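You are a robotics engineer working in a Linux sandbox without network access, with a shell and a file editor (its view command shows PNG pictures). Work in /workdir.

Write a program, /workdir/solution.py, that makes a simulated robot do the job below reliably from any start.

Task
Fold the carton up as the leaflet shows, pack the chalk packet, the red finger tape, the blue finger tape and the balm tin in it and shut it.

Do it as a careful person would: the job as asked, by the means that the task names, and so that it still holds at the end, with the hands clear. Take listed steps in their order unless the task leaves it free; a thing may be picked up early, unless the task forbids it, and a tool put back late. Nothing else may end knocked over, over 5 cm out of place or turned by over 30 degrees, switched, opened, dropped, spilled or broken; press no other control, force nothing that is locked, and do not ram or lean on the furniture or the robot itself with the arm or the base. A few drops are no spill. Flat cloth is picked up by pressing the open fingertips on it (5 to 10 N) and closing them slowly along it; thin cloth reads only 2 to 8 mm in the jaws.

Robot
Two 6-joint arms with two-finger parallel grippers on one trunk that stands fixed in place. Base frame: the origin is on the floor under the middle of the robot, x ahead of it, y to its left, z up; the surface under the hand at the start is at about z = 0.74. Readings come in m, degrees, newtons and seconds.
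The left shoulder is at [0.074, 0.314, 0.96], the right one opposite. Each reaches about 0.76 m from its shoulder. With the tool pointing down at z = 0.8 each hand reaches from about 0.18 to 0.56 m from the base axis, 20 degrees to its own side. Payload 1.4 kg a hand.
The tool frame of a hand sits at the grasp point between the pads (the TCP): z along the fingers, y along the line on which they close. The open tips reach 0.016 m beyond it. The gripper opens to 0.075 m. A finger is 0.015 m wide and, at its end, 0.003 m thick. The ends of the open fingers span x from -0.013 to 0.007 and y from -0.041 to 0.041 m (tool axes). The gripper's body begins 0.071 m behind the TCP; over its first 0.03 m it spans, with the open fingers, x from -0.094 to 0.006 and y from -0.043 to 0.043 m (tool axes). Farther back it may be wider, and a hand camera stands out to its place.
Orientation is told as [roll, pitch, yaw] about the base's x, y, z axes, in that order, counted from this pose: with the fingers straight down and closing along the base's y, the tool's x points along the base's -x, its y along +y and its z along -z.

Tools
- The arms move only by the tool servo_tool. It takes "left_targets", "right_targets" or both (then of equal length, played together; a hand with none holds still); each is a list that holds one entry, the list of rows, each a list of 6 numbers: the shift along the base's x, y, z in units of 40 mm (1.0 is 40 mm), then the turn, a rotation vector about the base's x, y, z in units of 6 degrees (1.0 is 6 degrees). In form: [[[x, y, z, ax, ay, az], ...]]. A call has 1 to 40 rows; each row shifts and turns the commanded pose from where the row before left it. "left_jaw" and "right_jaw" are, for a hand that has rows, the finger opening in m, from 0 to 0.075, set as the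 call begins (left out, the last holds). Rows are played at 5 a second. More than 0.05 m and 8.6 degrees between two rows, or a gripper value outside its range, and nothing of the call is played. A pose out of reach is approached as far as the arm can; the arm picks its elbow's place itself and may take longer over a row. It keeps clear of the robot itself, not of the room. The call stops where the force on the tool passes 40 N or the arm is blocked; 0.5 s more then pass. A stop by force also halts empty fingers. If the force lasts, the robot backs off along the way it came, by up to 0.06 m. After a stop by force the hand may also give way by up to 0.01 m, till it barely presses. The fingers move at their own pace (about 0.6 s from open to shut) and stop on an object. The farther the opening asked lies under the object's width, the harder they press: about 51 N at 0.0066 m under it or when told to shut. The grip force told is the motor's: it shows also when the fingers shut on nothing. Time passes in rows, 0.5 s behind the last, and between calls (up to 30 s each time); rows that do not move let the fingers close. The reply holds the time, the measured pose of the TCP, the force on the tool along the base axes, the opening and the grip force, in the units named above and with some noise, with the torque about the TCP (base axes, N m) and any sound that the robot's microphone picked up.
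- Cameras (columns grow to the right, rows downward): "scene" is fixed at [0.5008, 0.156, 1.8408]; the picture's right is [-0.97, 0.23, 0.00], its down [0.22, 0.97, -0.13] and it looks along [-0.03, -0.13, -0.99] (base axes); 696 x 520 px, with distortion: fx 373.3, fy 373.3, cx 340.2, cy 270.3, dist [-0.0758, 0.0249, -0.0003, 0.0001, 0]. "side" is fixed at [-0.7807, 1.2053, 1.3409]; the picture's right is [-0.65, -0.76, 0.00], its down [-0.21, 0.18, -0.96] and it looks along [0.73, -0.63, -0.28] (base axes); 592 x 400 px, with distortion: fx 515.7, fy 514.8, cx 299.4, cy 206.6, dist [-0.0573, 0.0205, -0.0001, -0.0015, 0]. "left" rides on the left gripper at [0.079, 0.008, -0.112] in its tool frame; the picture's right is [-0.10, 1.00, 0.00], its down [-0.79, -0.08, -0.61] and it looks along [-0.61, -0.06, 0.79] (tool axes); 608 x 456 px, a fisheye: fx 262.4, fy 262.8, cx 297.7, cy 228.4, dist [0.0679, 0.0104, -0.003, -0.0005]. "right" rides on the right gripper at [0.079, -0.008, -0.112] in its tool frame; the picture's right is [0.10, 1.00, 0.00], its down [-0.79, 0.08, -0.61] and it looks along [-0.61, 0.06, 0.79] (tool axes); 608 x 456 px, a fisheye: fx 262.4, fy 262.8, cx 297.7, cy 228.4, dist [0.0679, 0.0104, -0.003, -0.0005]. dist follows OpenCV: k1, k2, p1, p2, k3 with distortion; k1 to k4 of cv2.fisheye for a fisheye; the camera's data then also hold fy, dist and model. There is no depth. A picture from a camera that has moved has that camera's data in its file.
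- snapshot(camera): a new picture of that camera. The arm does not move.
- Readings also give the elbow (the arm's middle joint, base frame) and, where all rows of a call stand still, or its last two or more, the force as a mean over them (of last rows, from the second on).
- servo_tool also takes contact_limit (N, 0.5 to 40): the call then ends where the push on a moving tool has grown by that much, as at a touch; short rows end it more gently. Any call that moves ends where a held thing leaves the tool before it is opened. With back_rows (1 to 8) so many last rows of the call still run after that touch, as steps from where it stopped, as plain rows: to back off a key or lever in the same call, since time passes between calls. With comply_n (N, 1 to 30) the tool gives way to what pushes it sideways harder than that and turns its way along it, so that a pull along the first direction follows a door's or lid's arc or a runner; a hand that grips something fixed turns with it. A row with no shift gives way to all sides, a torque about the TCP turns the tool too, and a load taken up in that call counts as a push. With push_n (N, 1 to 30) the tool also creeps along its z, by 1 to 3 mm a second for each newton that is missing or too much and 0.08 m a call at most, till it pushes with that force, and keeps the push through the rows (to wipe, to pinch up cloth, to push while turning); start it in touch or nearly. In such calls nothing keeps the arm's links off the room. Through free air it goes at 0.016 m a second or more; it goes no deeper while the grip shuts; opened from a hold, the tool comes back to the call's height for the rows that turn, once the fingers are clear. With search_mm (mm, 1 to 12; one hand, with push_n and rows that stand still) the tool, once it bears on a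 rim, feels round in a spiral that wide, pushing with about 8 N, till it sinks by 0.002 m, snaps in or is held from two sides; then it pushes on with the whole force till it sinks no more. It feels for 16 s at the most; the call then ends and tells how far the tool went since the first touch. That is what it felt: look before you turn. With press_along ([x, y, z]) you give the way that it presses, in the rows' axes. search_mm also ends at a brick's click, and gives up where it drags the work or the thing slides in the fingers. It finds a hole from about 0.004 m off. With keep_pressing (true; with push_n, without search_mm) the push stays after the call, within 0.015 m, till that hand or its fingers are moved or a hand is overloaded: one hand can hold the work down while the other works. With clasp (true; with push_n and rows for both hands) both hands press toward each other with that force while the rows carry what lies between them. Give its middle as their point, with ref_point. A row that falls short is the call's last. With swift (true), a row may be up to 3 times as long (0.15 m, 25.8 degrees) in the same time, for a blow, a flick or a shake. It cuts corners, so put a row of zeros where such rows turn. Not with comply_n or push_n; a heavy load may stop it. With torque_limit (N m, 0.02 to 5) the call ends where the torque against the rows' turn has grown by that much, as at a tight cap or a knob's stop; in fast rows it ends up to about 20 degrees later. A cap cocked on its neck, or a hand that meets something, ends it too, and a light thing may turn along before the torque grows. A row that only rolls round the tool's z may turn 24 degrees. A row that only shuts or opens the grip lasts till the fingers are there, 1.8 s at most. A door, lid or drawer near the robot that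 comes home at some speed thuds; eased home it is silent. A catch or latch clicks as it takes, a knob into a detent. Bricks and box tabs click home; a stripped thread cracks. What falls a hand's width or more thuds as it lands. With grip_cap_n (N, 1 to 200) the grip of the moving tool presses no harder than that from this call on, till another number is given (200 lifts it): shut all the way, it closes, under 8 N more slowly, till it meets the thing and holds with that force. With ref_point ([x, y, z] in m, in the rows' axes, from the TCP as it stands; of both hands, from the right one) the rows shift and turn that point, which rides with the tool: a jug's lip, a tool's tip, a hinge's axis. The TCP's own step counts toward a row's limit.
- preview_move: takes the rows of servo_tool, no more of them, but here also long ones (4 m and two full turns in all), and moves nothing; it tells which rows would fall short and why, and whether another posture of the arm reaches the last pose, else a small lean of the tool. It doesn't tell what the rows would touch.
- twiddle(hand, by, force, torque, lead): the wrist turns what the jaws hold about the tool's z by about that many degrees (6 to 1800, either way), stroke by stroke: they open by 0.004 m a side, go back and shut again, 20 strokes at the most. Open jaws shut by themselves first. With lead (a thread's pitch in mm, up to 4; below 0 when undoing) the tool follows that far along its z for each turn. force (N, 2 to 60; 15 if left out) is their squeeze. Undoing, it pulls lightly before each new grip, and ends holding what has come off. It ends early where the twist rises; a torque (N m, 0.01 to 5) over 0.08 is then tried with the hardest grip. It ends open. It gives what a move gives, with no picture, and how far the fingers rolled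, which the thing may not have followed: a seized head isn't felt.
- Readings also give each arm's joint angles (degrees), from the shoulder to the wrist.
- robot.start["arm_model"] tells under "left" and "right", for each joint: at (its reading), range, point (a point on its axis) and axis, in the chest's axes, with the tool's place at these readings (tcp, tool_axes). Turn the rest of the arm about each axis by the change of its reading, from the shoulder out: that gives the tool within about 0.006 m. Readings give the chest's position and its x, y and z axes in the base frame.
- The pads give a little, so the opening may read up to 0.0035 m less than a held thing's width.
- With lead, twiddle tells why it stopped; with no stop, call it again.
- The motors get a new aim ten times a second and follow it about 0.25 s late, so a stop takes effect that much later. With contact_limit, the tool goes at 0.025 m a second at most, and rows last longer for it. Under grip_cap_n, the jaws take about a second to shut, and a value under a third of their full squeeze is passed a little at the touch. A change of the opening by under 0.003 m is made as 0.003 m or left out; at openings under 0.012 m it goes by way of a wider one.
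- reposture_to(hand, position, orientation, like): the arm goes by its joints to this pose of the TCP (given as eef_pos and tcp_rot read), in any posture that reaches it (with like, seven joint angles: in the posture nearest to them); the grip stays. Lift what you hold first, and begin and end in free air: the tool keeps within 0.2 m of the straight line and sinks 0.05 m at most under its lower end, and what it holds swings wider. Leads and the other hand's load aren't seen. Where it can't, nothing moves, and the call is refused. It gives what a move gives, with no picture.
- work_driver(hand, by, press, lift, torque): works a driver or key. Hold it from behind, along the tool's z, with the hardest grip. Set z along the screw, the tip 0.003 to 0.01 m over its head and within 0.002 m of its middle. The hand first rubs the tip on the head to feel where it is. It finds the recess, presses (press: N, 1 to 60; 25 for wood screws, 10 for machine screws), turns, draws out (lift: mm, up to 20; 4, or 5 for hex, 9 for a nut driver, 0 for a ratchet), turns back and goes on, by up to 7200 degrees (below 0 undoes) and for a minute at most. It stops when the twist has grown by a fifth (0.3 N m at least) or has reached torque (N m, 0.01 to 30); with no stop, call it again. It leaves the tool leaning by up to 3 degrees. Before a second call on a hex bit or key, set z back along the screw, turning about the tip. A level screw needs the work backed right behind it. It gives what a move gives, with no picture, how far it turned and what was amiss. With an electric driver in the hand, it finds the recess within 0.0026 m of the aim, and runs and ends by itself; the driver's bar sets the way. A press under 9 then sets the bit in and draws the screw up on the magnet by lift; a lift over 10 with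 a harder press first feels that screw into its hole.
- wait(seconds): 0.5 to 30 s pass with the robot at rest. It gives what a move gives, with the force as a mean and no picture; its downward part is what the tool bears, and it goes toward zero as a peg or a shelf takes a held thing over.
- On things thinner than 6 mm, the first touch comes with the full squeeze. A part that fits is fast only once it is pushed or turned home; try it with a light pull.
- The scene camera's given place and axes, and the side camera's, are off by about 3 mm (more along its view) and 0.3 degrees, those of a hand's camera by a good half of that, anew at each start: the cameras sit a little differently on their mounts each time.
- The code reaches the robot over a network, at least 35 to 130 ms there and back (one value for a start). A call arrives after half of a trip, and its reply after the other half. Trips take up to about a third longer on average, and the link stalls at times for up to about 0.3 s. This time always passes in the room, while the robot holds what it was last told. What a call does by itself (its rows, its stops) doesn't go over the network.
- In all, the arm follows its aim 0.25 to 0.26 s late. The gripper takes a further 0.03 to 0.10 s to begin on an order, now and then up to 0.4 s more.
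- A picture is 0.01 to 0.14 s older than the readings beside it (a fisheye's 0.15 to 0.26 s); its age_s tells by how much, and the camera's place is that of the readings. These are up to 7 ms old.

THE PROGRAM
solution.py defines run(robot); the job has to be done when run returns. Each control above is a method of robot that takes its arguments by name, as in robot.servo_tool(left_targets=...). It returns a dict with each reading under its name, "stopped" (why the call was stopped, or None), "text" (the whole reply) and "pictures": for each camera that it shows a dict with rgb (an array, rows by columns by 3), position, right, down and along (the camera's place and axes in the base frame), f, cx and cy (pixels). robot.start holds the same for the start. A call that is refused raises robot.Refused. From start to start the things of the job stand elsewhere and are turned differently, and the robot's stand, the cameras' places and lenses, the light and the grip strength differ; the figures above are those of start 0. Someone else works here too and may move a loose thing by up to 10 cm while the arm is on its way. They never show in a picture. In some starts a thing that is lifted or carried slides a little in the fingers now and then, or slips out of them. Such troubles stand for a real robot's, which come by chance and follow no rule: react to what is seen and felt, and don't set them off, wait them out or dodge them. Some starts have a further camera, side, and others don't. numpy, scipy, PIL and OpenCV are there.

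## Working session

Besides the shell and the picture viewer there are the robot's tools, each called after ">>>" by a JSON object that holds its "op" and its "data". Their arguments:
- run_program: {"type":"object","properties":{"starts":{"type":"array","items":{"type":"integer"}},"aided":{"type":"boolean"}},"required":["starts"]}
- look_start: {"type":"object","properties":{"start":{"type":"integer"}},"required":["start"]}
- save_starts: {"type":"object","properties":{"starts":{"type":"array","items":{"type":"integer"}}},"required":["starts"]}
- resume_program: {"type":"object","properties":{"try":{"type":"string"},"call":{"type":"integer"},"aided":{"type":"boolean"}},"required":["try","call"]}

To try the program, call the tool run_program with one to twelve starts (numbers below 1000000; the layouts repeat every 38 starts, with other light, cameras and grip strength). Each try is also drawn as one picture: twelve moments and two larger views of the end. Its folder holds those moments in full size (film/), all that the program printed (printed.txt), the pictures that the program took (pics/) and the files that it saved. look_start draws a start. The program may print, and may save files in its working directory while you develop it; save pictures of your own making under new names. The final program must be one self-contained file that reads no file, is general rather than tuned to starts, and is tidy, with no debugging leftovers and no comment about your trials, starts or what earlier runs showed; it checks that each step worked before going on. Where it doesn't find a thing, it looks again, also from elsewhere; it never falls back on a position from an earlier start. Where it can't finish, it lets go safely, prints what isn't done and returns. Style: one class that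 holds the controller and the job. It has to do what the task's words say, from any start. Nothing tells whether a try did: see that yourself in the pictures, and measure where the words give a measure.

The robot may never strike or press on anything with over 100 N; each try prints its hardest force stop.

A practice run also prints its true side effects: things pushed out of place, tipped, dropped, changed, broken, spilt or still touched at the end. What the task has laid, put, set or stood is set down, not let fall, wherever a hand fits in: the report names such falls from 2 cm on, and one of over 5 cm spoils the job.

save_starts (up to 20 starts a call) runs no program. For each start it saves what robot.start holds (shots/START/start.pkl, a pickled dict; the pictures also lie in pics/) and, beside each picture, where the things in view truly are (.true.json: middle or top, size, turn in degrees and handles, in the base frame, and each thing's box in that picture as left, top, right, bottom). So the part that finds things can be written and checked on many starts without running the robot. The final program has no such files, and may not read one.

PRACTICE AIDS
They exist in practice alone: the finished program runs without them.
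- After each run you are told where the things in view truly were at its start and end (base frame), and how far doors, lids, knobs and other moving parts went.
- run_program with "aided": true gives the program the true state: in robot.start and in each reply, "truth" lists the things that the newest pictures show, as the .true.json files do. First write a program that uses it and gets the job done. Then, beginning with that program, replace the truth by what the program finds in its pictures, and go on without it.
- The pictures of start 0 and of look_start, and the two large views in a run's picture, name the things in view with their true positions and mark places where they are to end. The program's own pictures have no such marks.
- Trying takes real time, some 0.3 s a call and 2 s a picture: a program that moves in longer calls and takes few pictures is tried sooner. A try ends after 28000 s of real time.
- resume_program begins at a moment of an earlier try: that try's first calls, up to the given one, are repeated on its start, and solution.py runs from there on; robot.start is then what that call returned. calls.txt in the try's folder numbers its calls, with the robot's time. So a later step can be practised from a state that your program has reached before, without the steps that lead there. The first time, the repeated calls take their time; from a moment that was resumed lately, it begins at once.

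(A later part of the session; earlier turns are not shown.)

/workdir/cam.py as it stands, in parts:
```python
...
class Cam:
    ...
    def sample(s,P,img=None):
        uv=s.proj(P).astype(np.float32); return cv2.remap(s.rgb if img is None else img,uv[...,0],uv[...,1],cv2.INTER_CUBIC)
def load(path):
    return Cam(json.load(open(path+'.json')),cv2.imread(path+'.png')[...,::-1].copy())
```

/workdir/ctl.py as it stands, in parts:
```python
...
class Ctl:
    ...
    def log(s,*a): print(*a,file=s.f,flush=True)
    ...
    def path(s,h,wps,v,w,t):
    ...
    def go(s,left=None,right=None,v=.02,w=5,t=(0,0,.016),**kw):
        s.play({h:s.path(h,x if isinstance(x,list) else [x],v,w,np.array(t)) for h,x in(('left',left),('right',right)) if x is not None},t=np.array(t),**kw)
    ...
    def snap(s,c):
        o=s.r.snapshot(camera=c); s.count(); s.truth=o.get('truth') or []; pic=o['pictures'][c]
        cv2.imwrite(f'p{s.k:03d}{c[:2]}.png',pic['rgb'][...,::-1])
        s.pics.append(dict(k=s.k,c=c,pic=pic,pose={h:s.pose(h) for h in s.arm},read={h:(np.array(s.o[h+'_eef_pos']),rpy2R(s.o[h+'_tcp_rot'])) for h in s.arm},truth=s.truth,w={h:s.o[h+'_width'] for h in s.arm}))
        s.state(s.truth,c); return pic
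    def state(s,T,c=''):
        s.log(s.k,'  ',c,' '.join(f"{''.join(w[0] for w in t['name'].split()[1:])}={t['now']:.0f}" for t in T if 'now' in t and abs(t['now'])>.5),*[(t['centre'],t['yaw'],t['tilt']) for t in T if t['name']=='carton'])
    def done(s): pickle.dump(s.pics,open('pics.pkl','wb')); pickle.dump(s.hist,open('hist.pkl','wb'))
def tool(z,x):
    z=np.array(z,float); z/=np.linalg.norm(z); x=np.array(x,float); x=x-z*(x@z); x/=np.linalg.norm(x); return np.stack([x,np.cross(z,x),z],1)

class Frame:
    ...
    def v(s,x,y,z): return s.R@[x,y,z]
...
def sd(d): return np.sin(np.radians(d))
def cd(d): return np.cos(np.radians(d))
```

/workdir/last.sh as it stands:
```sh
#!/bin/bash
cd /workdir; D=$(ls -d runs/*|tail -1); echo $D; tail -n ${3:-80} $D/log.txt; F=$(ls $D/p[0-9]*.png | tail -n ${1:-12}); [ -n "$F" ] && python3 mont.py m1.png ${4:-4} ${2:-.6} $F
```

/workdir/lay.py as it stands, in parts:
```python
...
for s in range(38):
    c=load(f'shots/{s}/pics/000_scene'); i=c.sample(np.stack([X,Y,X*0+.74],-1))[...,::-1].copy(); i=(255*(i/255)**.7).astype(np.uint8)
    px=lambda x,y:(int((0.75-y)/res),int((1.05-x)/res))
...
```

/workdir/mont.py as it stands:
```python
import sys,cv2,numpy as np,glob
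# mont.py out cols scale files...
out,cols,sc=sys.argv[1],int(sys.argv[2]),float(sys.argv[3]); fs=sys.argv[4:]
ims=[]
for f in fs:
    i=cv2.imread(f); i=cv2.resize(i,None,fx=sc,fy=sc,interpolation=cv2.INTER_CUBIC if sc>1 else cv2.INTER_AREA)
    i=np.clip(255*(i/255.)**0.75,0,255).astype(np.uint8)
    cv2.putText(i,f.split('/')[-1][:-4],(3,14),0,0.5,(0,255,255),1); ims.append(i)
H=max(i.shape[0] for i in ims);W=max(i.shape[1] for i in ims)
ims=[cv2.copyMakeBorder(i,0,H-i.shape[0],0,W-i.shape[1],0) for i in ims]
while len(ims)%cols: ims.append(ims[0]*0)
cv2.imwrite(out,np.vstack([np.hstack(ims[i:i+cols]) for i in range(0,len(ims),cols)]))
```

>>> {"op": "run_program", "data": {"starts": [23], "aided": true}}

```text
start 23: the program ran to its end; ended at 79 s after 60 calls; force stops 1, the hardest at 64 N; side effects: kit box is still touched; picture: runs/013_start23/film.png
truly, at the start (base frame, m): carton middle [0.348, 0.058, 0.741], turned -174.0 degrees; chalk packet middle [0.317, 0.348, 0.752], turned -179.0 degrees; carton inside top [0.348, 0.057, 0.743], turned -174.0 degrees; finger tape middle [0.357, 0.425, 0.75], turned -7.0 degrees; finger tape middle [0.62, -0.343, 0.75], turned 4.0 degrees; balm tin middle [0.534, -0.228, 0.75], turned 34.0 degrees; carton inner wall middle [0.332, 0.219, 0.741], turned to -0.0 degrees (shut 90.0, open 0.0); carton wall top middle [0.335, 0.192, 0.741], turned to -0.0 degrees (shut 90.0, open 0.0); carton front wall middle [0.338, 0.164, 0.741], turned to -0.0 degrees (shut 90.0, open 0.0); carton left front ear middle [0.458, 0.177, 0.741], turned to -0.0 degrees (shut 90.0, open 0.0); carton right back ear middle [0.238, -0.059, 0.741], turned to 0.0 degrees (shut 90.0, open 0.0); carton right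 front ear middle [0.217, 0.153, 0.741], turned to -0.0 degrees (shut 90.0, open 0.0); carton right lid wing middle [0.259, -0.162, 0.741], turned to 0.0 degrees (shut 90.0, open 0.0); carton back wall middle [0.359, -0.047, 0.741], turned to -0.0 degrees (shut 90.0, open 0.0); carton right side middle [0.228, 0.046, 0.741], turned to 0.0 degrees (shut 90.0, open 0.0); carton lid middle [0.369, -0.148, 0.741], turned to 0.0 degrees (shut 90.0, open 0.0)
truly, at the end (base frame, m): carton middle [0.335, 0.052, 0.741], turned -168.0 degrees; chalk packet middle [0.317, 0.348, 0.752], turned -179.0 degrees; carton inside top [0.335, 0.05, 0.743], turned -168.0 degrees; finger tape middle [0.357, 0.425, 0.75], turned -7.0 degrees; finger tape middle [0.62, -0.343, 0.75], turned 4.0 degrees; balm tin middle [0.534, -0.228, 0.75], turned 34.0 degrees; carton back wall middle [0.357, -0.052, 0.742], turned to 0.0 degrees (shut 90.0, open 0.0); carton left back ear middle [0.475, -0.027, 0.742], turned to 0.1 degrees (shut 90.0, open 0.0); carton left side middle [0.454, 0.077, 0.742], turned to 0.7 degrees (shut 90.0, open 0.0); leaflet middle [0.704, 0.117, 0.873], turned -87.0 degrees; carton lid middle [0.377, -0.151, 0.742], turned to -0.1 degrees (shut 90.0, open 0.0); carton left front ear middle [0.431, 0.182, 0.742], turned to 0.1 degrees (shut 90.0, open 0.0); carton left lid wing middle [0.487, -0.131, 0.742], turned to 0.0 degrees (shut 90.0, open 0.0); carton right back ear middle [0.238, -0.076, 0.742], turned to 0.0 degrees (shut 90.0, open 0.0); carton right side middle [0.216, 0.027, 0.742], turned to 0.1 degrees (shut 90.0, open 0.0); carton front wall middle [0.313, 0.156, 0.742], turned to 0.0 degrees (shut 90.0, open 0.0)
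truly, parts that move: carton inner wall turns from 90 (shut) to 0 (open) degrees: -0 at the start, -0 to -0 on the way, 0 at the end; carton wall top turns from 90 (shut) to 0 (open) degrees: -0 at the start, -0 to -0 on the way, 0 at the end; carton front wall turns from 90 (shut) to 0 (open) degrees: -0 at the start, -0 to 0.1 on the way, 0 at the end; carton left front ear turns from 90 (shut) to 0 (open) degrees: -0 at the start, -0 to 0.2 on the way, 0.1 at the end; carton right back ear turns from 90 (shut) to 0 (open) degrees: 0 at the start, 0 to 0.1 on the way, 0 at the end; carton right front ear turns from 90 (shut) to 0 (open) degrees: -0 at the start, -0 to -0 on the way, -0 at the end; carton right lid wing turns from 90 (shut) to 0 (open) degrees: 0 at the start, 0 to 0 on the way, 0 at the end; carton back wall turns from 90 (shut) to 0 (open) degrees: -0 at the start, -0 to -0 on the way, 0 at the end
```

```bash
cd /workdir && ./last.sh 12 .6 90 4 | cut -c1-130
```

```text
runs/013_start23
1  r tip [397.3   2.8 799.4] err [ 3.3  0.3 -0.6] dr [-0. -1. -0.] F [-0.3 -0.1  0.3] w 0.0 
2  r tip [391.2  -0.1 743. ] err [-2.8 -2.6 -4. ] dr [-0.  0.  0.] F [-0.3 -0.  -0. ] w 0.0 
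3  r tip [392.2   3.6 746.9] err [-1.9  1.1  3.9] dr [2. 0. 0.] F [ -0.7   0.1 -22.7] w 0.0 
== pad7
4  l tip [496.  124.9 770.2] err [-0.9  0.9  0.2] dr [0. 0. 0.] F [ 0.1 -0.1 -0.1] w 74.9 
5  l tip [494.3 125.1 742.6] err [-2.6  1.2 -1.4] dr [-0.  0.  0.] F [-0.3  0.1  0.7] w 74.9 
6  l tip [493.6 125.3 739.5] err [-3.3  1.3 -0.5] dr [-0.  0.  0.] F [-0.1  0.1 -3.7] w 74.9 
7  l tip [493.9 120.4 743.2] err [ 6.  -2.6  3.2] dr [-1. -1.  0.] F [-7.6 -0.4 -3.1] w 74.9 
8    left  ([0.348, 0.058, 0.741], -174.0, 0)
9 a10 l tip [478.1 126.1 743.5] err [-8.6  3.2 -5. ] dr [0. 2. 0.] F [-7.  -0.7  2.4] w 74.9 
10    left  ([0.339, 0.053, 0.741], -170.0, 0)
11 a25 l tip [405.  132.9 743.2] err [-77.9  10.5 -17.5] dr [ 3. 16.  1.] F [ 0.1 -0.2  1.3] w 74.9 
12    left  ([0.339, 0.053, 0.741], -170.0, 0)
13  l tip [500.9 119.2 795.8] err [-1.  -5.3  0.8] dr [-2.  1. -0.] F [ 0.5  0.8 -0.4] w 74.9 
14    left  ([0.339, 0.053, 0.741], -170.0, 0)
== y14
15  l tip [499.9 123.4 770.3] err [ 3.  -0.5  0.3] dr [-0. -1.  0.] F [-0.3  0.1 -0.2] w 0.0 
16  l tip [496.1 124.3 743.3] err [-0.8  0.4 -0.7] dr [-0.  0.  0.] F [-0.1  0.1  0.1] w 0.0 
17  l tip [498.1 123.6 740.8] err [ 1.2 -0.4  0.7] dr [-0. -0.  0.] F [-0.1  0.1 -4.5] w 0.0 
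18  l tip [477.2 119.2 742.4] err [-10.7  -3.9   2.4] dr [-1.  2.  0.] F [-6.2  0.1 -3.3] w 0.0 
19    left  ([0.338, 0.052, 0.741], -169.0, 0)
20 a10 l tip [473.5 120.1 744.9] err [-13.2  -2.8  -3.5] dr [-0.  3.  1.] F [-6.   0.1  1.5] w 0.0 
21    left  ([0.338, 0.052, 0.741], -169.0, 0)
22 a25 l tip [412.9 124.7 757.3] err [-70.1   2.2  -3.4] dr [ 2. 15.  2.] F [0.6 0.1 0.9] w 0.0 
23    left  ([0.338, 0.052, 0.741], -169.0, 0)
24  l tip [501.8 121.9 798.5] err [-0.1 -2.6  3.5] dr [-1. -0.  0.] F [-0.3  0.6 -1.3] w 0.0 
25    left  ([0.338, 0.052, 0.741], -169.0, 0)
== x0
26  l tip [493.7 126.7 763.8] err [-3.2  2.8 -6.2] dr [ 0.  1. -1.] F [ 0.1 -0.2  1.1] w 0.0 
27  l tip [495.4 126.  742.8] err [-1.6  2.  -1.2] dr [ 0. -0.  0.] F [-0.4  0.   0.6] w 0.0 
28  l tip [495.4 126.4 738.8] err [-1.5  2.4 -1.3] dr [0. 0. 0.] F [-0.2 -0.1 -3.6] w 0.0 
29  l tip [476.7 124.6 741.4] err [-11.2   1.6   1.5] dr [1. 2. 0.] F [-6.3 -0.7 -2.1] w 0.0 
30    left  ([0.337, 0.052, 0.741], -169.0, 0)
31 a10 l tip [474.9 125.3 740.4] err [-11.9   2.4  -8.1] dr [1. 2. 0.] F [-6.6 -0.4  3.7] w 0.0 
32    left  ([0.337, 0.052, 0.741], -169.0, 0)
33 a25 l tip [412.9 128.3 752.4] err [-70.    5.8  -8.3] dr [ 3. 14. -1.] F [ 0.9 -0.4  3.8] w 0.0 
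34    left ls=1 ([0.337, 0.052, 0.741], -169.0, 0)
35  l tip [501.7 125.3 796.3] err [-0.2  0.9  1.3] dr [ 0. -0.  0.] F [ 0.  -0.2 -0.4] w 0.0 
36    left ls=1 ([0.337, 0.052, 0.741], -169.0, 0)
== x-8
37  l tip [490.9 127.5 764.2] err [-6.1  3.5 -5.8] dr [1. 2. 0.] F [ 0.4 -0.3  0.6] w 0.0 
38  l tip [496.2 124.9 743.4] err [-0.7  1.  -0.6] dr [0. 0. 0.] F [-0.  -0.1  0.5] w 0.0 
39  l tip [494.9 125.6 739. ] err [-2.   1.6 -1. ] dr [1. 0. 0.] F [-0.1 -0.1 -3.2] w 0.0 
40  l tip [483.  125.  741.4] err [-4.9  2.   1.5] dr [0. 0. 0.] F [-7.  -0.9 -3. ] w 0.0 
41    left ls=1 ([0.337, 0.052, 0.741], -169.0, 0)
42 a10 l tip [474.8 125.8 741. ] err [-11.9   3.   -7.5] dr [1. 2. 0.] F [-6.8 -0.5  2.7] w 0.0 
43    left ls=2 ([0.336, 0.052, 0.741], -169.0, 0)
44 a25 l tip [418.6 128.3 747.1] err [-64.3   5.9 -13.6] dr [ 3. 12. -1.] F [-0.8 -0.3  3.3] w 0.0 
45    left ls=1 ([0.335, 0.052, 0.741], -168.0, 0)
46  l tip [501.9 122.6 797.1] err [-0.  -1.8  2.1] dr [-0. -0. -0.] F [ 0.2  0.1 -0.3] w 0.0 
47    left ls=1 ([0.335, 0.052, 0.741], -168.0, 0)
== x15
!! IK left 0.0436 [15. 78. 28. 78. 75. 17.]
48  l tip [492.9 125.5 767.1] err [-5.8  2.4  2.6] dr [ 0.  1. -0.] F [-0.3  0.1  0.9] w 0.0 
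!! IK left 0.0098 [15. 91.  5. 85. 75. 17.]
!! IK left 0.0126 [15. 92.  5. 85. 75. 17.]
49  l tip [486.6 126.8 736.6] err [-25.8   6.8   1.5] dr [1. 5. 0.] F [-2.7  1.9  3.9] w 0.0 
!! IK left 0.0038 [15. 93.  5. 85. 75. 17.]
!! IK left 0.0087 [15. 92.  5. 85. 75. 17.]
!! IK left 0.0112 [15. 91.  8. 85. 75. 17.]
!! IK left 0.0117 [15. 91.  8. 85. 75. 17.]
!! IK left 0.0132 [15. 91.  8. 85. 75. 17.]
50  l tip [498.9 122.5 736.9] err [-7.9  1.   4.2] dr [-2.  1.  0.] F [-4.9  2.3 -2.1] w 0.0 
!! IK left 0.0021 [16. 91.  9. 85. 75. 18.]
!! IK left 0.0026 [16. 92.  5. 85. 75. 18.]
!! IK left 0.0023 [16. 93.  5. 85. 75. 18.]
!! IK left 0.0036 [16. 96.  5. 85. 75. 18.]
!! IK left 0.0393 [16. 87. 16. 85. 75. 18.]
!! IK left 0.0208 [16. 81. 29. 79. 75. 18.]
!! IK left 0.0312 [16. 86. 19. 84. 75. 18.]
51  l tip [501.4 112.7 733.4] err [ 17.7 -10.9  -7.7] dr [-6. -3.  1.] F [-7.2 -0.9 -9.2] w 0.0 stopped in row 12 (left hand): the
52    left ls=1 ([0.335, 0.052, 0.741], -168.0, 0)
!! IK left 0.0266 [16. 86. 17. 85. 75. 18.]
!! IK left 0.0357 [16. 86. 17. 85. 75. 18.]
53 a10 l tip [483.5 114.3 727.4] err [ -6.5  -7.1 -20. ] dr [-4.  2.  0.] F [-2.2 -1.9 -5. ] w 0.0 
54    left ls=1 ([0.335, 0.052, 0.741], -168.0, 0)
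!! IK left 0.0068 [16. 86. 16. 85. 75. 18.]
!! IK left 0.0134 [16. 86. 15. 85. 75. 18.]
!! IK left 0.0185 [16. 86. 14. 85. 75. 18.]
!! IK left 0.0272 [16. 84. 17. 85. 75. 18.]
55 a25 l tip [507.9 109.5 759.2] err [13.1 -9.4  1.7] dr [-5. -3. -0.] F [ -2.5  -3.3 -10.4] w 0.0 stopped in row 4 (left hand): t
56    left ls=1 ([0.335, 0.052, 0.741], -168.0, 0)
57 a45 l tip [477.  120.  780.3] err [ 3.8 -1.5  5.7] dr [-3. -1. -0.] F [-8.5 -1.1 -8.2] w 0.0 
58    left ls=1 ([0.335, 0.052, 0.741], -168.0, 0)
!! IK left 0.0381 [16. 82. 15. 85. 75. 18.]
!! IK left 0.0105 [16. 80. 18. 85. 75. 18.]
!! IK left 0.0591 [16. 75. 28. 80. 75. 18.]
!! IK left 0.0542 [15. 75. 28. 77. 75. 17.]
59  l tip [557.6 124.  808.4] err [46.6  2.3 22.8] dr [ -5. -11.  -0.] F [-6.6 -1.2 -8.5] w 0.0 
60    left ls=1 ([0.335, 0.052, 0.741], -168.0, 0)
```

```bash
cd /workdir
cat runs/004_start23/solution.py; cat > edge.py <<'E'
from cam import *
import sys,json
res=0.002; xs=np.arange(.85,0.05,-res); ys=np.arange(0.65,-0.65,-res); Y,X=np.meshgrid(ys,xs); ims=[]
for s in map(int,sys.argv[1:]):
    c=load(f'shots/{s}/pics/000_scene'); i=c.sample(np.stack([X,Y,X*0+.74],-1))[...,::-1].copy(); i=(255*(i/255)**.7).astype(np.uint8)
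    px=lambda x,y:(int((0.65-y)/res),int((.85-x)/res))
    for x in np.arange(.1,.8,.1):
        for y in np.arange(-.6,.61,.2): cv2.drawMarker(i,px(x,y),(255,0,0),0,6)
        cv2.putText(i,f'{x:.1f}',px(x,.64),0,.4,(0,255,255),1)
    cv2.putText(i,str(s),(40,18),0,.7,(0,255,255),2); ims.append(i)
cv2.imwrite('m1.png',np.vstack([np.hstack(ims[i:i+2]) for i in range(0,len(ims),2)]))
E
python3 edge.py 23 24 2 9
```

```text
import sys; sys.path.insert(0,'/workdir')
from kin import *
def run(robot):
    d=Dev(robot); rng=np.random.default_rng(1)
    c=[t for t in robot.start['truth'] if t['name']=='carton'][0]; print(c)
    d.go(left=([0.25,0.40,0.95],R0),right=([0.25,-0.40,0.95],R0))
    log=[]; cc=np.array(c['centre'])
    for h,sg in(('left',1),('right',-1)):
        arm=Arm(robot.start,h); k=0
        while k<22:
            p=np.array([cc[0]+rng.uniform(-.08,.08),cc[1]-0.05+rng.uniform(-.1,.1),rng.uniform(.80,.90)])
            base=np.array([.06,.3*sg]); az=np.degrees(np.arctan2(*(p[:2]-base)[::-1]))
            R=Rz(az)@Ry(rng.uniform(-45,10))@Rx(rng.uniform(-30,30))@Rz(rng.uniform(-100,100))@R0
            q,e=arm.ik(p,R,qof(d.o,h))
            if e>1e-3 or (np.minimum(q-arm.lim[:,0],arm.lim[:,1]-q)<.1).any() or (R@[.079,0,-.112])[2]+p[2]<.87: continue
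            d.go(**{h:(p,R)}); d.go(**{h:(p,R)},show=False); o=d.o; s=d.snap(h)['pictures'][h]; k+=1
            log.append(dict(h=h,o={a:b for a,b in o.items() if a not in('truth','pictures')},pic=s,cmd=(p,R)))
        d.go(**{h:([0.25,0.40*sg,0.95],R0)})
    pickle.dump(dict(log=log,c=c,start={a:b for a,b in robot.start.items() if a!='pictures'}),open('cal.pkl','wb'))
```

View /workdir/m1.png

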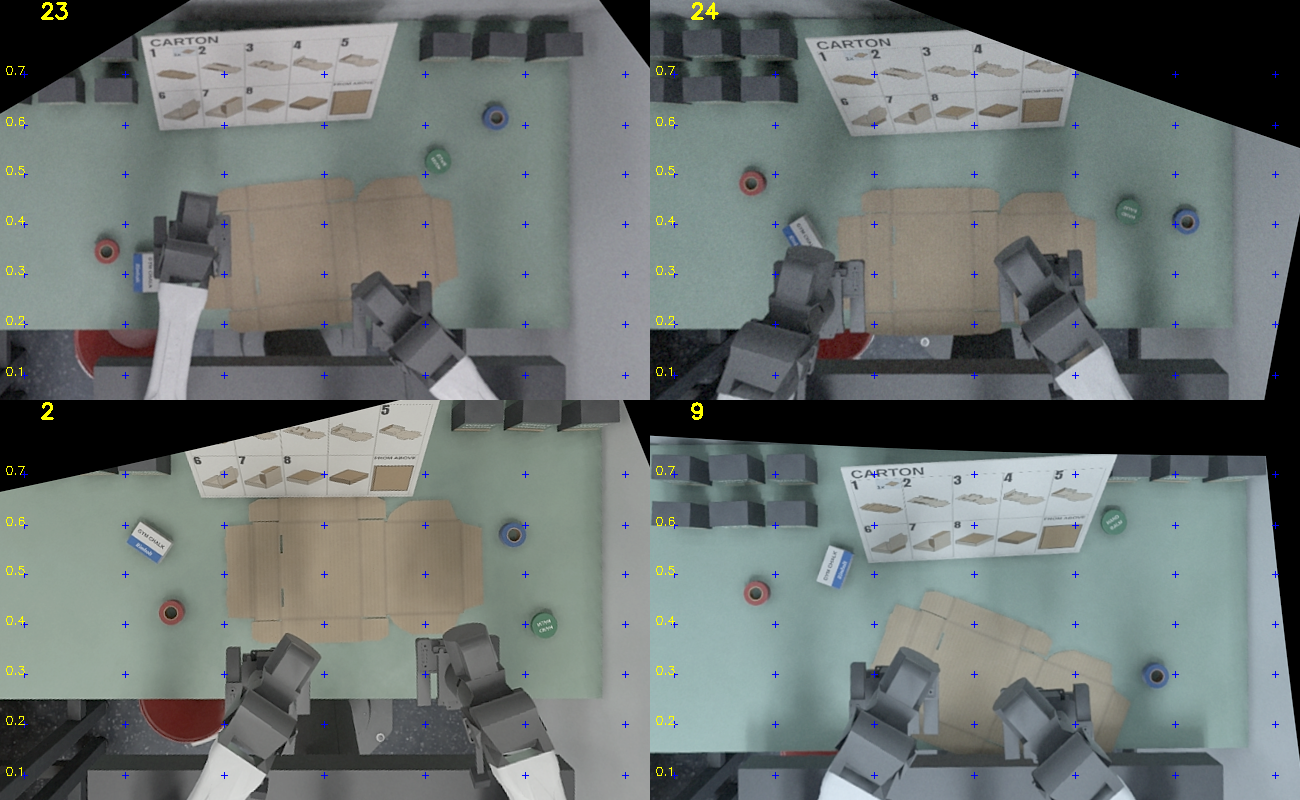

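```bash
cd /workdir && cat > solution.py <<'E'
import sys; sys.path.insert(0,'/workdir')
from ctl import *
def run(robot):
    c=Ctl(robot,23); C=Frame(.348,.058,-174)
    Rl=Rx(-15)@Rz(6)@R0
    def RX(t): return tool(C.v(0,-sd(t),-cd(t)),C.v(0,-1,0))
    T=(.005,0,.016); N=4
    c.go(left=(C(0,.06,.06),Rl),right=(C(0,.335,.06),RX(0)),rj=0,lj=0)
    c.go(left=(C(0,.06,.007),Rl),v=.008); c.go(left=(C(0,.06,.003),Rl,[0,0,-20]),v=.004)
    def arc(a,r=.2435): return C(0,.0815+r*cd(a),r*sd(a))
    for A in((4,10),(10,20),(15,30,45)):
        R=RX(-2)
        c.go(right=(C(0,.335,.004),R),t=T,v=.012)
        c.go(right=(C(0,.335,0),R,[0,0,-4]),t=T,v=.003)
        c.go(right=[(C(0,.325,0),R,C.v(0,-3,-4)),(C(0,.325,0),R,C.v(0,-N,-2))],t=T,v=.003); c.snap('right')
        a0=0
        for a in A:
            c.go(right=[(arc(b),RX(-2-b*.7),C.v(0,-N*cd(b)+sd(b),-N*sd(b)*1+cd(b))) for b in np.arange(a0+2,a+.1,2)],t=T,v=.01,tag=f'a{a}'); c.snap('right'); c.snap('scene'); a0=a
        c.go(right=(arc(a+2,.275),RX(0)),t=T,v=.01); c.snap('scene')
        c.go(right=(C(0,.35,.05),RX(0)),t=T); c.snap('scene')
        if [t['now'] for t in c.truth if t['name']=='carton back wall'][0]>3: break
    robot.wait(seconds=20); c.snap('scene')
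    c.done()
E
```

```text
(no output)
```

>>> {"op": "run_program", "data": {"starts": [23], "aided": true}}

```text
start 23: the program ran to its end; ended at 77 s after 50 calls; force stops 0; side effects: kit box is still touched; picture: runs/014_start23/film.png
truly, at the start (base frame, m): carton middle [0.348, 0.058, 0.741], turned -174.0 degrees; chalk packet middle [0.317, 0.348, 0.752], turned -179.0 degrees; carton inside top [0.348, 0.057, 0.743], turned -174.0 degrees; finger tape middle [0.357, 0.425, 0.75], turned -7.0 degrees; finger tape middle [0.62, -0.343, 0.75], turned 4.0 degrees; balm tin middle [0.534, -0.228, 0.75], turned 34.0 degrees; carton inner wall middle [0.332, 0.219, 0.741], turned to -0.0 degrees (shut 90.0, open 0.0); carton wall top middle [0.335, 0.192, 0.741], turned to -0.0 degrees (shut 90.0, open 0.0); carton front wall middle [0.338, 0.164, 0.741], turned to -0.0 degrees (shut 90.0, open 0.0); carton left front ear middle [0.458, 0.177, 0.741], turned to -0.0 degrees (shut 90.0, open 0.0); carton right back ear middle [0.238, -0.059, 0.741], turned to 0.0 degrees (shut 90.0, open 0.0); carton right front ear middle [0.217, 0.153, 0.741], turned to -0.0 degrees (shut 90.0, open 0.0); carton right lid wing middle [0.259, -0.162, 0.741], turned to 0.0 degrees (shut 90.0, open 0.0); carton back wall middle [0.359, -0.047, 0.741], turned to -0.0 degrees (shut 90.0, open 0.0); carton right side middle [0.228, 0.046, 0.741], turned to 0.0 degrees (shut 90.0, open 0.0); carton lid middle [0.369, -0.148, 0.741], turned to 0.0 degrees (shut 90.0, open 0.0)
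truly, at the end (base frame, m): carton middle [0.348, 0.059, 0.741], turned -174.0 degrees; chalk packet middle [0.317, 0.348, 0.752], turned -179.0 degrees; carton inside top [0.348, 0.057, 0.743], turned -174.0 degrees; finger tape middle [0.357, 0.425, 0.75], turned -7.0 degrees; finger tape middle [0.62, -0.343, 0.75], turned 4.0 degrees; balm tin middle [0.534, -0.228, 0.75], turned 34.0 degrees; carton back wall middle [0.359, -0.047, 0.741], turned to 0.0 degrees (shut 90.0, open 0.0); carton lid flap middle [0.378, -0.243, 0.742], turned to 0.4 degrees (shut 90.0, open 0.0); carton right side middle [0.227, 0.047, 0.742], turned to 0.0 degrees (shut 90.0, open 0.0); carton right back ear middle [0.238, -0.058, 0.742], turned to 0.0 degrees (shut 90.0, open 0.0); carton left side middle [0.469, 0.071, 0.742], turned to 0.0 degrees (shut 90.0, open 0.0); carton left back ear middle [0.479, -0.034, 0.742], turned to 0.0 degrees (shut 90.0, open 0.0); carton lid middle [0.369, -0.147, 0.741], turned to -0.0 degrees (shut 90.0, open 0.0); carton front wall middle [0.337, 0.165, 0.742], turned to 0.0 degrees (shut 90.0, open 0.0); carton wall top middle [0.335, 0.192, 0.742], turned to 0.0 degrees (shut 90.0, open 0.0); carton right lid wing middle [0.259, -0.162, 0.741], turned to -0.0 degrees (shut 90.0, open 0.0)
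truly, parts that move: carton inner wall turns from 90 (shut) to 0 (open) degrees: -0 at the start, -0 to -0 on the way, -0 at the end; carton wall top turns from 90 (shut) to 0 (open) degrees: -0 at the start, -0 to -0 on the way, 0 at the end; carton front wall turns from 90 (shut) to 0 (open) degrees: -0 at the start, -0 to -0 on the way, 0 at the end; carton left front ear turns from 90 (shut) to 0 (open) degrees: -0 at the start, -0 to -0 on the way, -0 at the end; carton right back ear turns from 90 (shut) to 0 (open) degrees: 0 at the start, 0 to 0 on the way, 0 at the end; carton right front ear turns from 90 (shut) to 0 (open) degrees: -0 at the start, -0 to -0 on the way, -0 at the end; carton right lid wing turns from 90 (shut) to 0 (open) degrees: 0 at the start, 0 to 0 on the way, -0 at the end; carton back wall turns from 90 (shut) to 0 (open) degrees: -0 at the start, -0 to 2 on the way, 0 at the end
```

```bash
cd /workdir && ./last.sh 12 .6 90 4 | cut -c1-130
```

```text
runs/014_start23
1  l tip [356.4  -4.4 801.3] err [ 2.1 -2.7  1.3] dr [-0. -0. -0.] F [-0.1  0.3  0. ] w 0.0 
1  r tip [ 377.1 -275.6  795.2] err [-5.9 -0.5 -4.8] dr [-0.  1.  0.] F [ 0.1 -0.2  2.7] w 0.0 
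2  l tip [350.4  -0.4 744.2] err [-3.9  1.2 -2.8] dr [ 0.  1. -0.] F [0.2 0.4 0.9] w 0.0 
3  l tip [348.8  -2.  742. ] err [-5.5 -0.4 -1. ] dr [-0.  1. -0.] F [  0.    1.2 -19. ] w 0.0 
4  r tip [ 376.9 -274.2  740.6] err [-6.1  0.9 -3.4] dr [0. 1. 0.] F [-0.1 -0.5  2. ] w 0.0 
5  r tip [ 377.7 -274.9  739. ] err [-5.3  0.2 -1. ] dr [0. 1. 0.] F [ 0.1 -0.1 -3.4] w 0.0 
6  r tip [ 377.7 -267.6  739.4] err [-4.2 -2.3 -0.6] dr [-1.  0.  0.] F [-0.4  4.3 -0.5] w 0.0 
7    right  ([0.348, 0.058, 0.741], -174.0, 0)
8 a4 r tip [ 378.1 -266.6  758.6] err [-3.8 -1.9  1.7] dr [-1.  1.  0.] F [ 0.4  4.6 -0.8] w 0.0 
9    right bw=2 l=3 ([0.348, 0.058, 0.741], -174.0, 0)
10    scene bw=2 l=3 ([0.348, 0.058, 0.741], -174.0, 0)
11 a10 r tip [ 380.5 -245.4  785.1] err [-1.1 16.1  2.8] dr [3. 0. 1.] F [ 0.2  0.9 -0.1] w 0.0 
12    right lf=1 ([0.348, 0.058, 0.741], -174.0, 0)
13    scene lf=1 ([0.348, 0.058, 0.741], -174.0, 0)
14  r tip [ 383.6 -290.6  795.7] err [-1.1 -0.  -1.5] dr [-0.  0. -0.] F [ 0.  -0.1  0.7] w 0.0 
15    scene lf=1 ([0.348, 0.058, 0.741], -174.0, 0)
16  r tip [ 378.5 -289.   785.4] err [-6.1  1.1 -4.7] dr [0. 1. 0.] F [-0.  -0.5  2.1] w 0.0 
17    scene lf=1 ([0.348, 0.058, 0.741], -174.0, 0)
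18  r tip [ 377.7 -274.8  739.2] err [-5.3  0.4 -4.8] dr [ 0.  1. -0.] F [ 0.1 -0.4  2.3] w 0.0 
19  r tip [ 379.2 -275.3  739.3] err [-3.9 -0.1 -0.8] dr [-0.  1. -0.] F [ 0.2 -0.  -3.6] w 0.0 
20  r tip [ 379.3 -267.   739.7] err [-2.6 -1.8 -0.3] dr [-1.  0.  0.] F [-0.4  4.2 -0. ] w 0.0 
21    right  ([0.348, 0.059, 0.741], -174.0, 0)
22 a10 r tip [ 379.7 -245.4  784.5] err [-1.9 16.2  2.2] dr [3. 0. 2.] F [0.  0.8 0.8] w 0.0 
23    right  ([0.348, 0.059, 0.741], -174.0, 0)
24    scene  ([0.348, 0.059, 0.741], -174.0, 0)
25 a20 r tip [ 380.3 -231.5  824.1] err [-0.1 19.1  0.9] dr [4. 0. 1.] F [ 0.1  0.  -0.7] w 0.0 
26    right  ([0.348, 0.059, 0.741], -174.0, 0)
27    scene  ([0.348, 0.059, 0.741], -174.0, 0)
28  r tip [ 382.3 -277.7  839.9] err [-0.9 -1.1 -3.2] dr [-0.  1. -1.] F [-0.   0.   0.5] w 0.0 
29    scene  ([0.348, 0.059, 0.741], -174.0, 0)
30  r tip [ 380.3 -288.7  785.4] err [-4.3  1.4 -4.6] dr [0. 1. 0.] F [ 0.1 -0.5  1.1] w 0.0 
31    scene  ([0.348, 0.059, 0.741], -174.0, 0)
32  r tip [ 377.8 -274.5  739.3] err [-5.2  0.6 -4.7] dr [ 0.  1. -0.] F [ 0.  -0.5  2.3] w 0.0 
33  r tip [ 379.5 -274.8  739.2] err [-3.5  0.4 -0.8] dr [-0.  1.  0.] F [ 0.1 -0.2 -2.7] w 0.0 
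34  r tip [ 379.8 -267.2  739.7] err [-2.2 -1.9 -0.3] dr [-1.  0.  0.] F [-0.3  4.3 -0.8] w 0.0 
35    right  ([0.348, 0.059, 0.741], -174.0, 0)
36 a15 r tip [ 380.7 -238.2  800.7] err [-0.5 19.8  1.7] dr [4. 0. 1.] F [ 0.   0.  -0.2] w 0.0 
37    right  ([0.348, 0.059, 0.741], -174.0, 0)
38    scene  ([0.348, 0.059, 0.741], -174.0, 0)
39 a30 r tip [ 379.2 -217.2  856.7] err [ 0.4 17.6 -1.4] dr [4. 0. 1.] F [ 0.2 -0.1 -0.4] w 0.0 
40    right  ([0.348, 0.059, 0.741], -174.0, 0)
41    scene  ([0.348, 0.059, 0.741], -174.0, 0)
!! IK right 0.0085 [ 28.  22.  92.  80. 121. 115.]
42 a45 r tip [ 373.5 -182.6  899.6] err [ 0.7 14.9 -9.5] dr [ 3.  1. -0.] F [-0.1  0.1  1.3] w 0.0 
43    right  ([0.348, 0.059, 0.741], -174.0, 0)
44    scene  ([0.348, 0.059, 0.741], -174.0, 0)
45  r tip [ 377.8 -210.5  938.3] err [ 1.7 -0.9 -2.8] dr [-0. -0. -0.] F [-0.5 -0.1  1.8] w 0.0 
46    scene  ([0.348, 0.059, 0.741], -174.0, 0)
47  r tip [ 381.5 -289.2  785.2] err [-3.1  0.9 -4.8] dr [ 0.  1. -0.] F [-0.2 -0.5  2.1] w 0.0 
48    scene  ([0.348, 0.059, 0.741], -174.0, 0)
49    scene  ([0.348, 0.059, 0.741], -174.0, 0)
```

```bash
cd /workdir
cat > solution.py <<'E'
import sys; sys.path.insert(0,'/workdir')
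from ctl import *
def run(robot):
    c=Ctl(robot,23); C=Frame(.348,.058,-174)
    Rr=Rx(25)@Rz(6)@R0
    def RP(t): return tool(C.v(0,sd(t),-cd(t)),C.v(1,0,0))
    w=.075; T=(0,w/2,.016); N=4.5; x=-.116
    print(C.R.T@RP(7)[:,1])
    c.go(right=(C(-0.085,.07,.06),Rr),left=(C(x,-.11,.07),RP(7)),rj=0,lj=w)
    c.go(right=(C(-0.085,.07,.007),Rr),v=.008); c.go(right=(C(-0.085,.07,.003),Rr,[0,0,-22]),v=.004)
    def arc(a,r=.0595): return C(x,-.078-r*cd(a),r*sd(a))
    ang=lambda:[t['now'] for t in c.truth if t['name']=='carton left front ear'][0]
    for A in((6,12),(12,18,24),(12,24,32,40),(20,40,60)):
        R=RP(7); c.log('==',A)
        c.go(left=(C(x,-.147,.004),R),t=T,v=.012)
        c.go(left=(C(x,-.147,0),R,[0,0,-4]),t=T,v=.003)
        c.go(left=[(arc(0),R,C.v(0,3,-4)),(arc(0),R,C.v(0,N,-2))],t=T,v=.003); c.snap('left')
        a0=0
        for a in A:
            c.go(left=[(arc(b),R,C.v(0,N*cd(b)+sd(b),-N*sd(b)*1+cd(b))) for b in np.arange(a0+2,a+.1,2)],t=T,v=.01,tag=f'a{a}'); c.snap('left'); a0=a
            if ang()<a/3: break
        c.go(left=(arc(a+2,.08),R),t=T,v=.01); c.snap('left')
        c.go(left=(C(x,-.16,.04),R),t=T)
        if ang()>4: break
    robot.wait(seconds=20); c.snap('left')
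    c.done()
E
sed -i "s/{t\['now'\]:.0f}/{t['now']:.1f}/; s/abs(t\['now'\])>.5/abs(t['now'])>.25/" ctl.py
```

```text
(no output)
```

>>> {"op": "run_program", "data": {"starts": [23], "aided": true}}

```text
start 23: the program ran to its end; ended at 75 s after 44 calls; force stops 0; side effects: kit box is still touched; picture: runs/015_start23/film.png
truly, at the start (base frame, m): carton middle [0.348, 0.058, 0.741], turned -174.0 degrees; chalk packet middle [0.317, 0.348, 0.752], turned -179.0 degrees; carton inside top [0.348, 0.057, 0.743], turned -174.0 degrees; finger tape middle [0.357, 0.425, 0.75], turned -7.0 degrees; finger tape middle [0.62, -0.343, 0.75], turned 4.0 degrees; balm tin middle [0.534, -0.228, 0.75], turned 34.0 degrees; carton inner wall middle [0.332, 0.219, 0.741], turned to -0.0 degrees (shut 90.0, open 0.0); carton wall top middle [0.335, 0.192, 0.741], turned to -0.0 degrees (shut 90.0, open 0.0); carton front wall middle [0.338, 0.164, 0.741], turned to -0.0 degrees (shut 90.0, open 0.0); carton left front ear middle [0.458, 0.177, 0.741], turned to -0.0 degrees (shut 90.0, open 0.0); carton right back ear middle [0.238, -0.059, 0.741], turned to 0.0 degrees (shut 90.0, open 0.0); carton right front ear middle [0.217, 0.153, 0.741], turned to -0.0 degrees (shut 90.0, open 0.0); carton right lid wing middle [0.259, -0.162, 0.741], turned to 0.0 degrees (shut 90.0, open 0.0); carton back wall middle [0.359, -0.047, 0.741], turned to -0.0 degrees (shut 90.0, open 0.0); carton right side middle [0.228, 0.046, 0.741], turned to 0.0 degrees (shut 90.0, open 0.0); carton lid middle [0.369, -0.148, 0.741], turned to 0.0 degrees (shut 90.0, open 0.0)
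truly, at the end (base frame, m): carton middle [0.349, 0.058, 0.741], turned -175.0 degrees; chalk packet middle [0.317, 0.348, 0.752], turned -179.0 degrees; carton inside top [0.349, 0.056, 0.743], turned -175.0 degrees; finger tape middle [0.357, 0.425, 0.75], turned -7.0 degrees; finger tape middle [0.62, -0.343, 0.75], turned 4.0 degrees; balm tin middle [0.534, -0.228, 0.75], turned 34.0 degrees; carton left front ear middle [0.46, 0.173, 0.754], turned to 25.3 degrees (shut 90.0, open 0.0); carton left back ear middle [0.479, -0.037, 0.742], turned to 0.0 degrees (shut 90.0, open 0.0); carton back wall middle [0.358, -0.048, 0.741], turned to 0.0 degrees (shut 90.0, open 0.0); carton left side middle [0.469, 0.069, 0.742], turned to 0.0 degrees (shut 90.0, open 0.0); carton wall top middle [0.337, 0.191, 0.742], turned to -0.0 degrees (shut 90.0, open 0.0); carton front wall middle [0.339, 0.164, 0.742], turned to -0.0 degrees (shut 90.0, open 0.0); carton inner wall middle [0.334, 0.219, 0.742], turned to 0.0 degrees (shut 90.0, open 0.0); carton left lid wing middle [0.478, -0.142, 0.741], turned to 0.0 degrees (shut 90.0, open 0.0); carton lid middle [0.367, -0.149, 0.742], turned to -0.0 degrees (shut 90.0, open 0.0); carton right back ear middle [0.238, -0.058, 0.741], turned to 0.0 degrees (shut 90.0, open 0.0)
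truly, parts that move: carton inner wall turns from 90 (shut) to 0 (open) degrees: -0 at the start, -0 to -0 on the way, 0 at the end; carton wall top turns from 90 (shut) to 0 (open) degrees: -0 at the start, -0 to -0 on the way, -0 at the end; carton front wall turns from 90 (shut) to 0 (open) degrees: -0 at the start, -0 to -0 on the way, -0 at the end; carton left front ear turns from 90 (shut) to 0 (open) degrees: -0 at the start, -0 to 55.7 on the way, 25.3 at the end; carton right back ear turns from 90 (shut) to 0 (open) degrees: 0 at the start, 0 to 0 on the way, 0 at the end; carton right front ear turns from 90 (shut) to 0 (open) degrees: -0 at the start, -0 to -0 on the way, -0 at the end; carton right lid wing turns from 90 (shut) to 0 (open) degrees: 0 at the start, 0 to 0 on the way, 0 at the end; carton back wall turns from 90 (shut) to 0 (open) degrees: -0 at the start, -0 to -0 on the way, 0 at the end
[ 0.     -0.9925 -0.1219]
```

```bash
cd /workdir && ./last.sh 12 .6 90 4 | cut -c1-130; cat runs/015*/printed.txt
```

```text
runs/015_start23
1  l tip [454.4 179.5 810.2] err [ 2.5 -0.   0.2] dr [-0. -0.  0.] F [-0.3 -0.  -0.3] w 74.9 
1  r tip [442.7  -3.3 799.6] err [ 2.8 -0.6 -0.4] dr [-0. -0. -0.] F [-0.2  0.2 -0.1] w 0.0 
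2  r tip [438.   -5.4 744.7] err [-1.9 -2.6 -2.3] dr [ 0. -0.  0.] F [-0.4 -0.  -0.1] w 0.0 
3  r tip [438.4  -1.5 746.6] err [-1.4  1.2  3.6] dr [1. 0. 0.] F [ -0.6  -0.2 -24. ] w 0.0 
== (6, 12)
4  l tip [444.2 217.1 742.6] err [-3.8  0.7 -1.4] dr [ 0.  0. -0.] F [ 0.1 -0.   0.8] w 74.9 
5  l tip [444.  217.  738.4] err [-4.   0.6 -1.7] dr [ 0.  0. -0.] F [-0.1  0.  -2.9] w 74.9 
6  l tip [443.2 206.3 739.2] err [-5.8 -0.6 -0.8] dr [0. 1. 0.] F [ 1.2 -4.4 -2.2] w 74.9 
7    left  ([0.348, 0.058, 0.741], -174.0, 0)
8 a6 l tip [443.7 206.1 744.9] err [-5.3 -0.4 -1.3] dr [0. 1. 0.] F [ 1.1 -4.4  0.6] w 74.9 
9    left lfe=4.2 ([0.348, 0.058, 0.741], -174.0, 0)
10 a12 l tip [443.9 205.6 748.5] err [-5.2  0.1 -3.8] dr [0. 1. 0.] F [ 1.  -4.5  1.1] w 74.9 
11    left lfe=8.1 ([0.348, 0.058, 0.741], -174.0, 0)
12  l tip [437.6 221.4 754.9] err [-9.5 -3.5 -4.5] dr [-1.  2.  0.] F [0.6 0.9 2. ] w 74.9 
13    left  ([0.348, 0.058, 0.741], -174.0, 0)
14  l tip [444.  225.3 777.3] err [-2.6 -3.9 -2.7] dr [-1.  1.  0.] F [0.4 0.7 0.8] w 74.9 
== (12, 18, 24)
15  l tip [443.1 214.1 739.8] err [-4.9 -2.2 -4.2] dr [-1.  1. -0.] F [0.3 0.7 1.7] w 74.9 
16  l tip [444.4 213.5 738.6] err [-3.6 -2.9 -1.5] dr [-1.  1. -0.] F [ 0.1  0.6 -3.2] w 74.9 
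17  l tip [443.8 205.9 739.2] err [-5.2 -0.9 -0.8] dr [-0.  1.  0.] F [ 1.2 -4.3 -2.4] w 74.9 
18    left  ([0.348, 0.058, 0.741], -174.0, 0)
19 a12 l tip [444.4 205.1 750.2] err [-4.8 -0.5 -2.2] dr [-0.  1.  0.] F [ 1.2 -4.4  0.2] w 74.9 
20    left lfe=9.2 ([0.348, 0.058, 0.741], -175.0, 0)
21 a18 l tip [444.6 203.6 755.2] err [-4.7 -0.4 -3.1] dr [-0.  1.  0.] F [ 1.1 -4.4  0.1] w 74.9 
22    left lfe=14.5 ([0.348, 0.058, 0.741], -175.0, 0)
23 a24 l tip [444.6 201.9 760.5] err [-4.9  0.1 -3.6] dr [-0.  1.  0.] F [ 0.9 -4.3  0.1] w 74.9 
24    left lfe=20.1 ([0.349, 0.058, 0.741], -175.0, 0)
25  l tip [440.5 217.  771.1] err [-7.2 -2.2 -4. ] dr [-1.  2.  0.] F [0.5 0.7 1.6] w 74.9 
26    left lfe=4.0 ([0.349, 0.058, 0.741], -175.0, 0)
27  l tip [439.9 226.9 776. ] err [-6.7 -2.3 -4. ] dr [-1.  1.  0.] F [0.5 0.7 1.5] w 74.9 
== (12, 24, 32, 40)
28  l tip [442.8 213.2 740.1] err [-5.2 -3.2 -3.9] dr [-1.  1. -0.] F [0.  0.9 2. ] w 74.9 
29  l tip [443.2 213.5 738.5] err [-4.8 -2.9 -1.5] dr [-1.  1.  0.] F [ 0.1  0.7 -3.1] w 74.9 
30  l tip [443.1 204.6 739. ] err [-5.9 -2.3 -0.9] dr [-0.  1.  0.] F [ 1.2 -4.2 -2.2] w 74.9 
31    left lfe=4.0 ([0.349, 0.058, 0.741], -175.0, 0)
32 a12 l tip [443.9 203.4 750.3] err [-5.2 -2.2 -2. ] dr [-0.  2.  0.] F [ 1.3 -4.3  0.1] w 74.9 
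33    left lfe=13.6 ([0.349, 0.058, 0.741], -175.0, 0)
34 a24 l tip [444.6 199.5 760.8] err [-4.9 -2.2 -3.4] dr [-0.  1.  0.] F [ 1.1 -4.1 -0.1] w 74.9 
35    left lfe=25.1 ([0.349, 0.058, 0.741], -175.0, 0)
36 a32 l tip [448.2 188.1 771.1] err [-1.7 -9.8 -0.4] dr [-1.  1. -0.] F [ 1.1 -3.  -1.7] w 74.9 
37    left lfe=44.1 ([0.349, 0.058, 0.741], -175.0, 0)
38 a40 l tip [448.6 177.4 773. ] err [ -1.8 -15.7  -5.3] dr [-3.  1. -0.] F [ 0.7 -1.5 -0.3] w 74.9 
39    left lfe=55.7 ([0.349, 0.058, 0.741], -175.0, 0)
40  l tip [442.8 205.2 789.4] err [-6.2 -1.7 -4.1] dr [-1.  1. -0.] F [0.5 0.5 1.6] w 74.9 
41    left lfe=25.3 ([0.349, 0.058, 0.741], -175.0, 0)
42  l tip [442.6 226.8 775.9] err [-4.  -2.4 -4.1] dr [-1.  1.  0.] F [0.2 0.7 1.7] w 74.9 
43    left lfe=25.3 ([0.349, 0.058, 0.741], -175.0, 0)
[ 0.     -0.9925 -0.1219]
```

```bash
cd /workdir
cat > solution.py <<'E'
import sys; sys.path.insert(0,'/workdir')
from ctl import *
def run(robot):
    c=Ctl(robot,23,('015_start23',43)); C=Frame(.349,.058,-175)
    def RP(t): return tool(C.v(0,sd(t),-cd(t)),C.v(1,0,0))
    x=-.12; R=RP(14); T=(0,.002,.016)
    def arc(a,r=.045,o=.0015): return C(x,-.078-r*cd(a)-o*sd(a),.0015+r*sd(a)-o*cd(a))
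    c.go(left=(C(x,-.155,.06),R),t=T,lj=0); c.go(left=(C(x,-.15,.012),R),t=T); c.snap('left')
    def fold(a0,a1,f=1):
        c.go(left=[(arc(b),R,C.v(0,f*sd(b),f*cd(b))) for b in np.arange(a0,a1+.1,5)],t=T,v=.01,tag=f'a{a1}'); c.snap('left')
        c.log('     tau',c.load('left').round(2),c.o['left_wrist_force'])
    def back(a,b):
        c.go(left=[(arc(k),R) for k in np.arange(a,b,-10)],t=T,v=.015,tag='back'); c.snap('left')
    fold(20,60); fold(60,90); back(90,25)
    fold(40,90); robot.wait(seconds=25); c.snap('left'); back(90,25)
    fold(40,90); fold(90,130); back(130,35)
    fold(60,130); fold(130,175,2); back(175,45)
    c.done()
E
```

```text
(no output)
```

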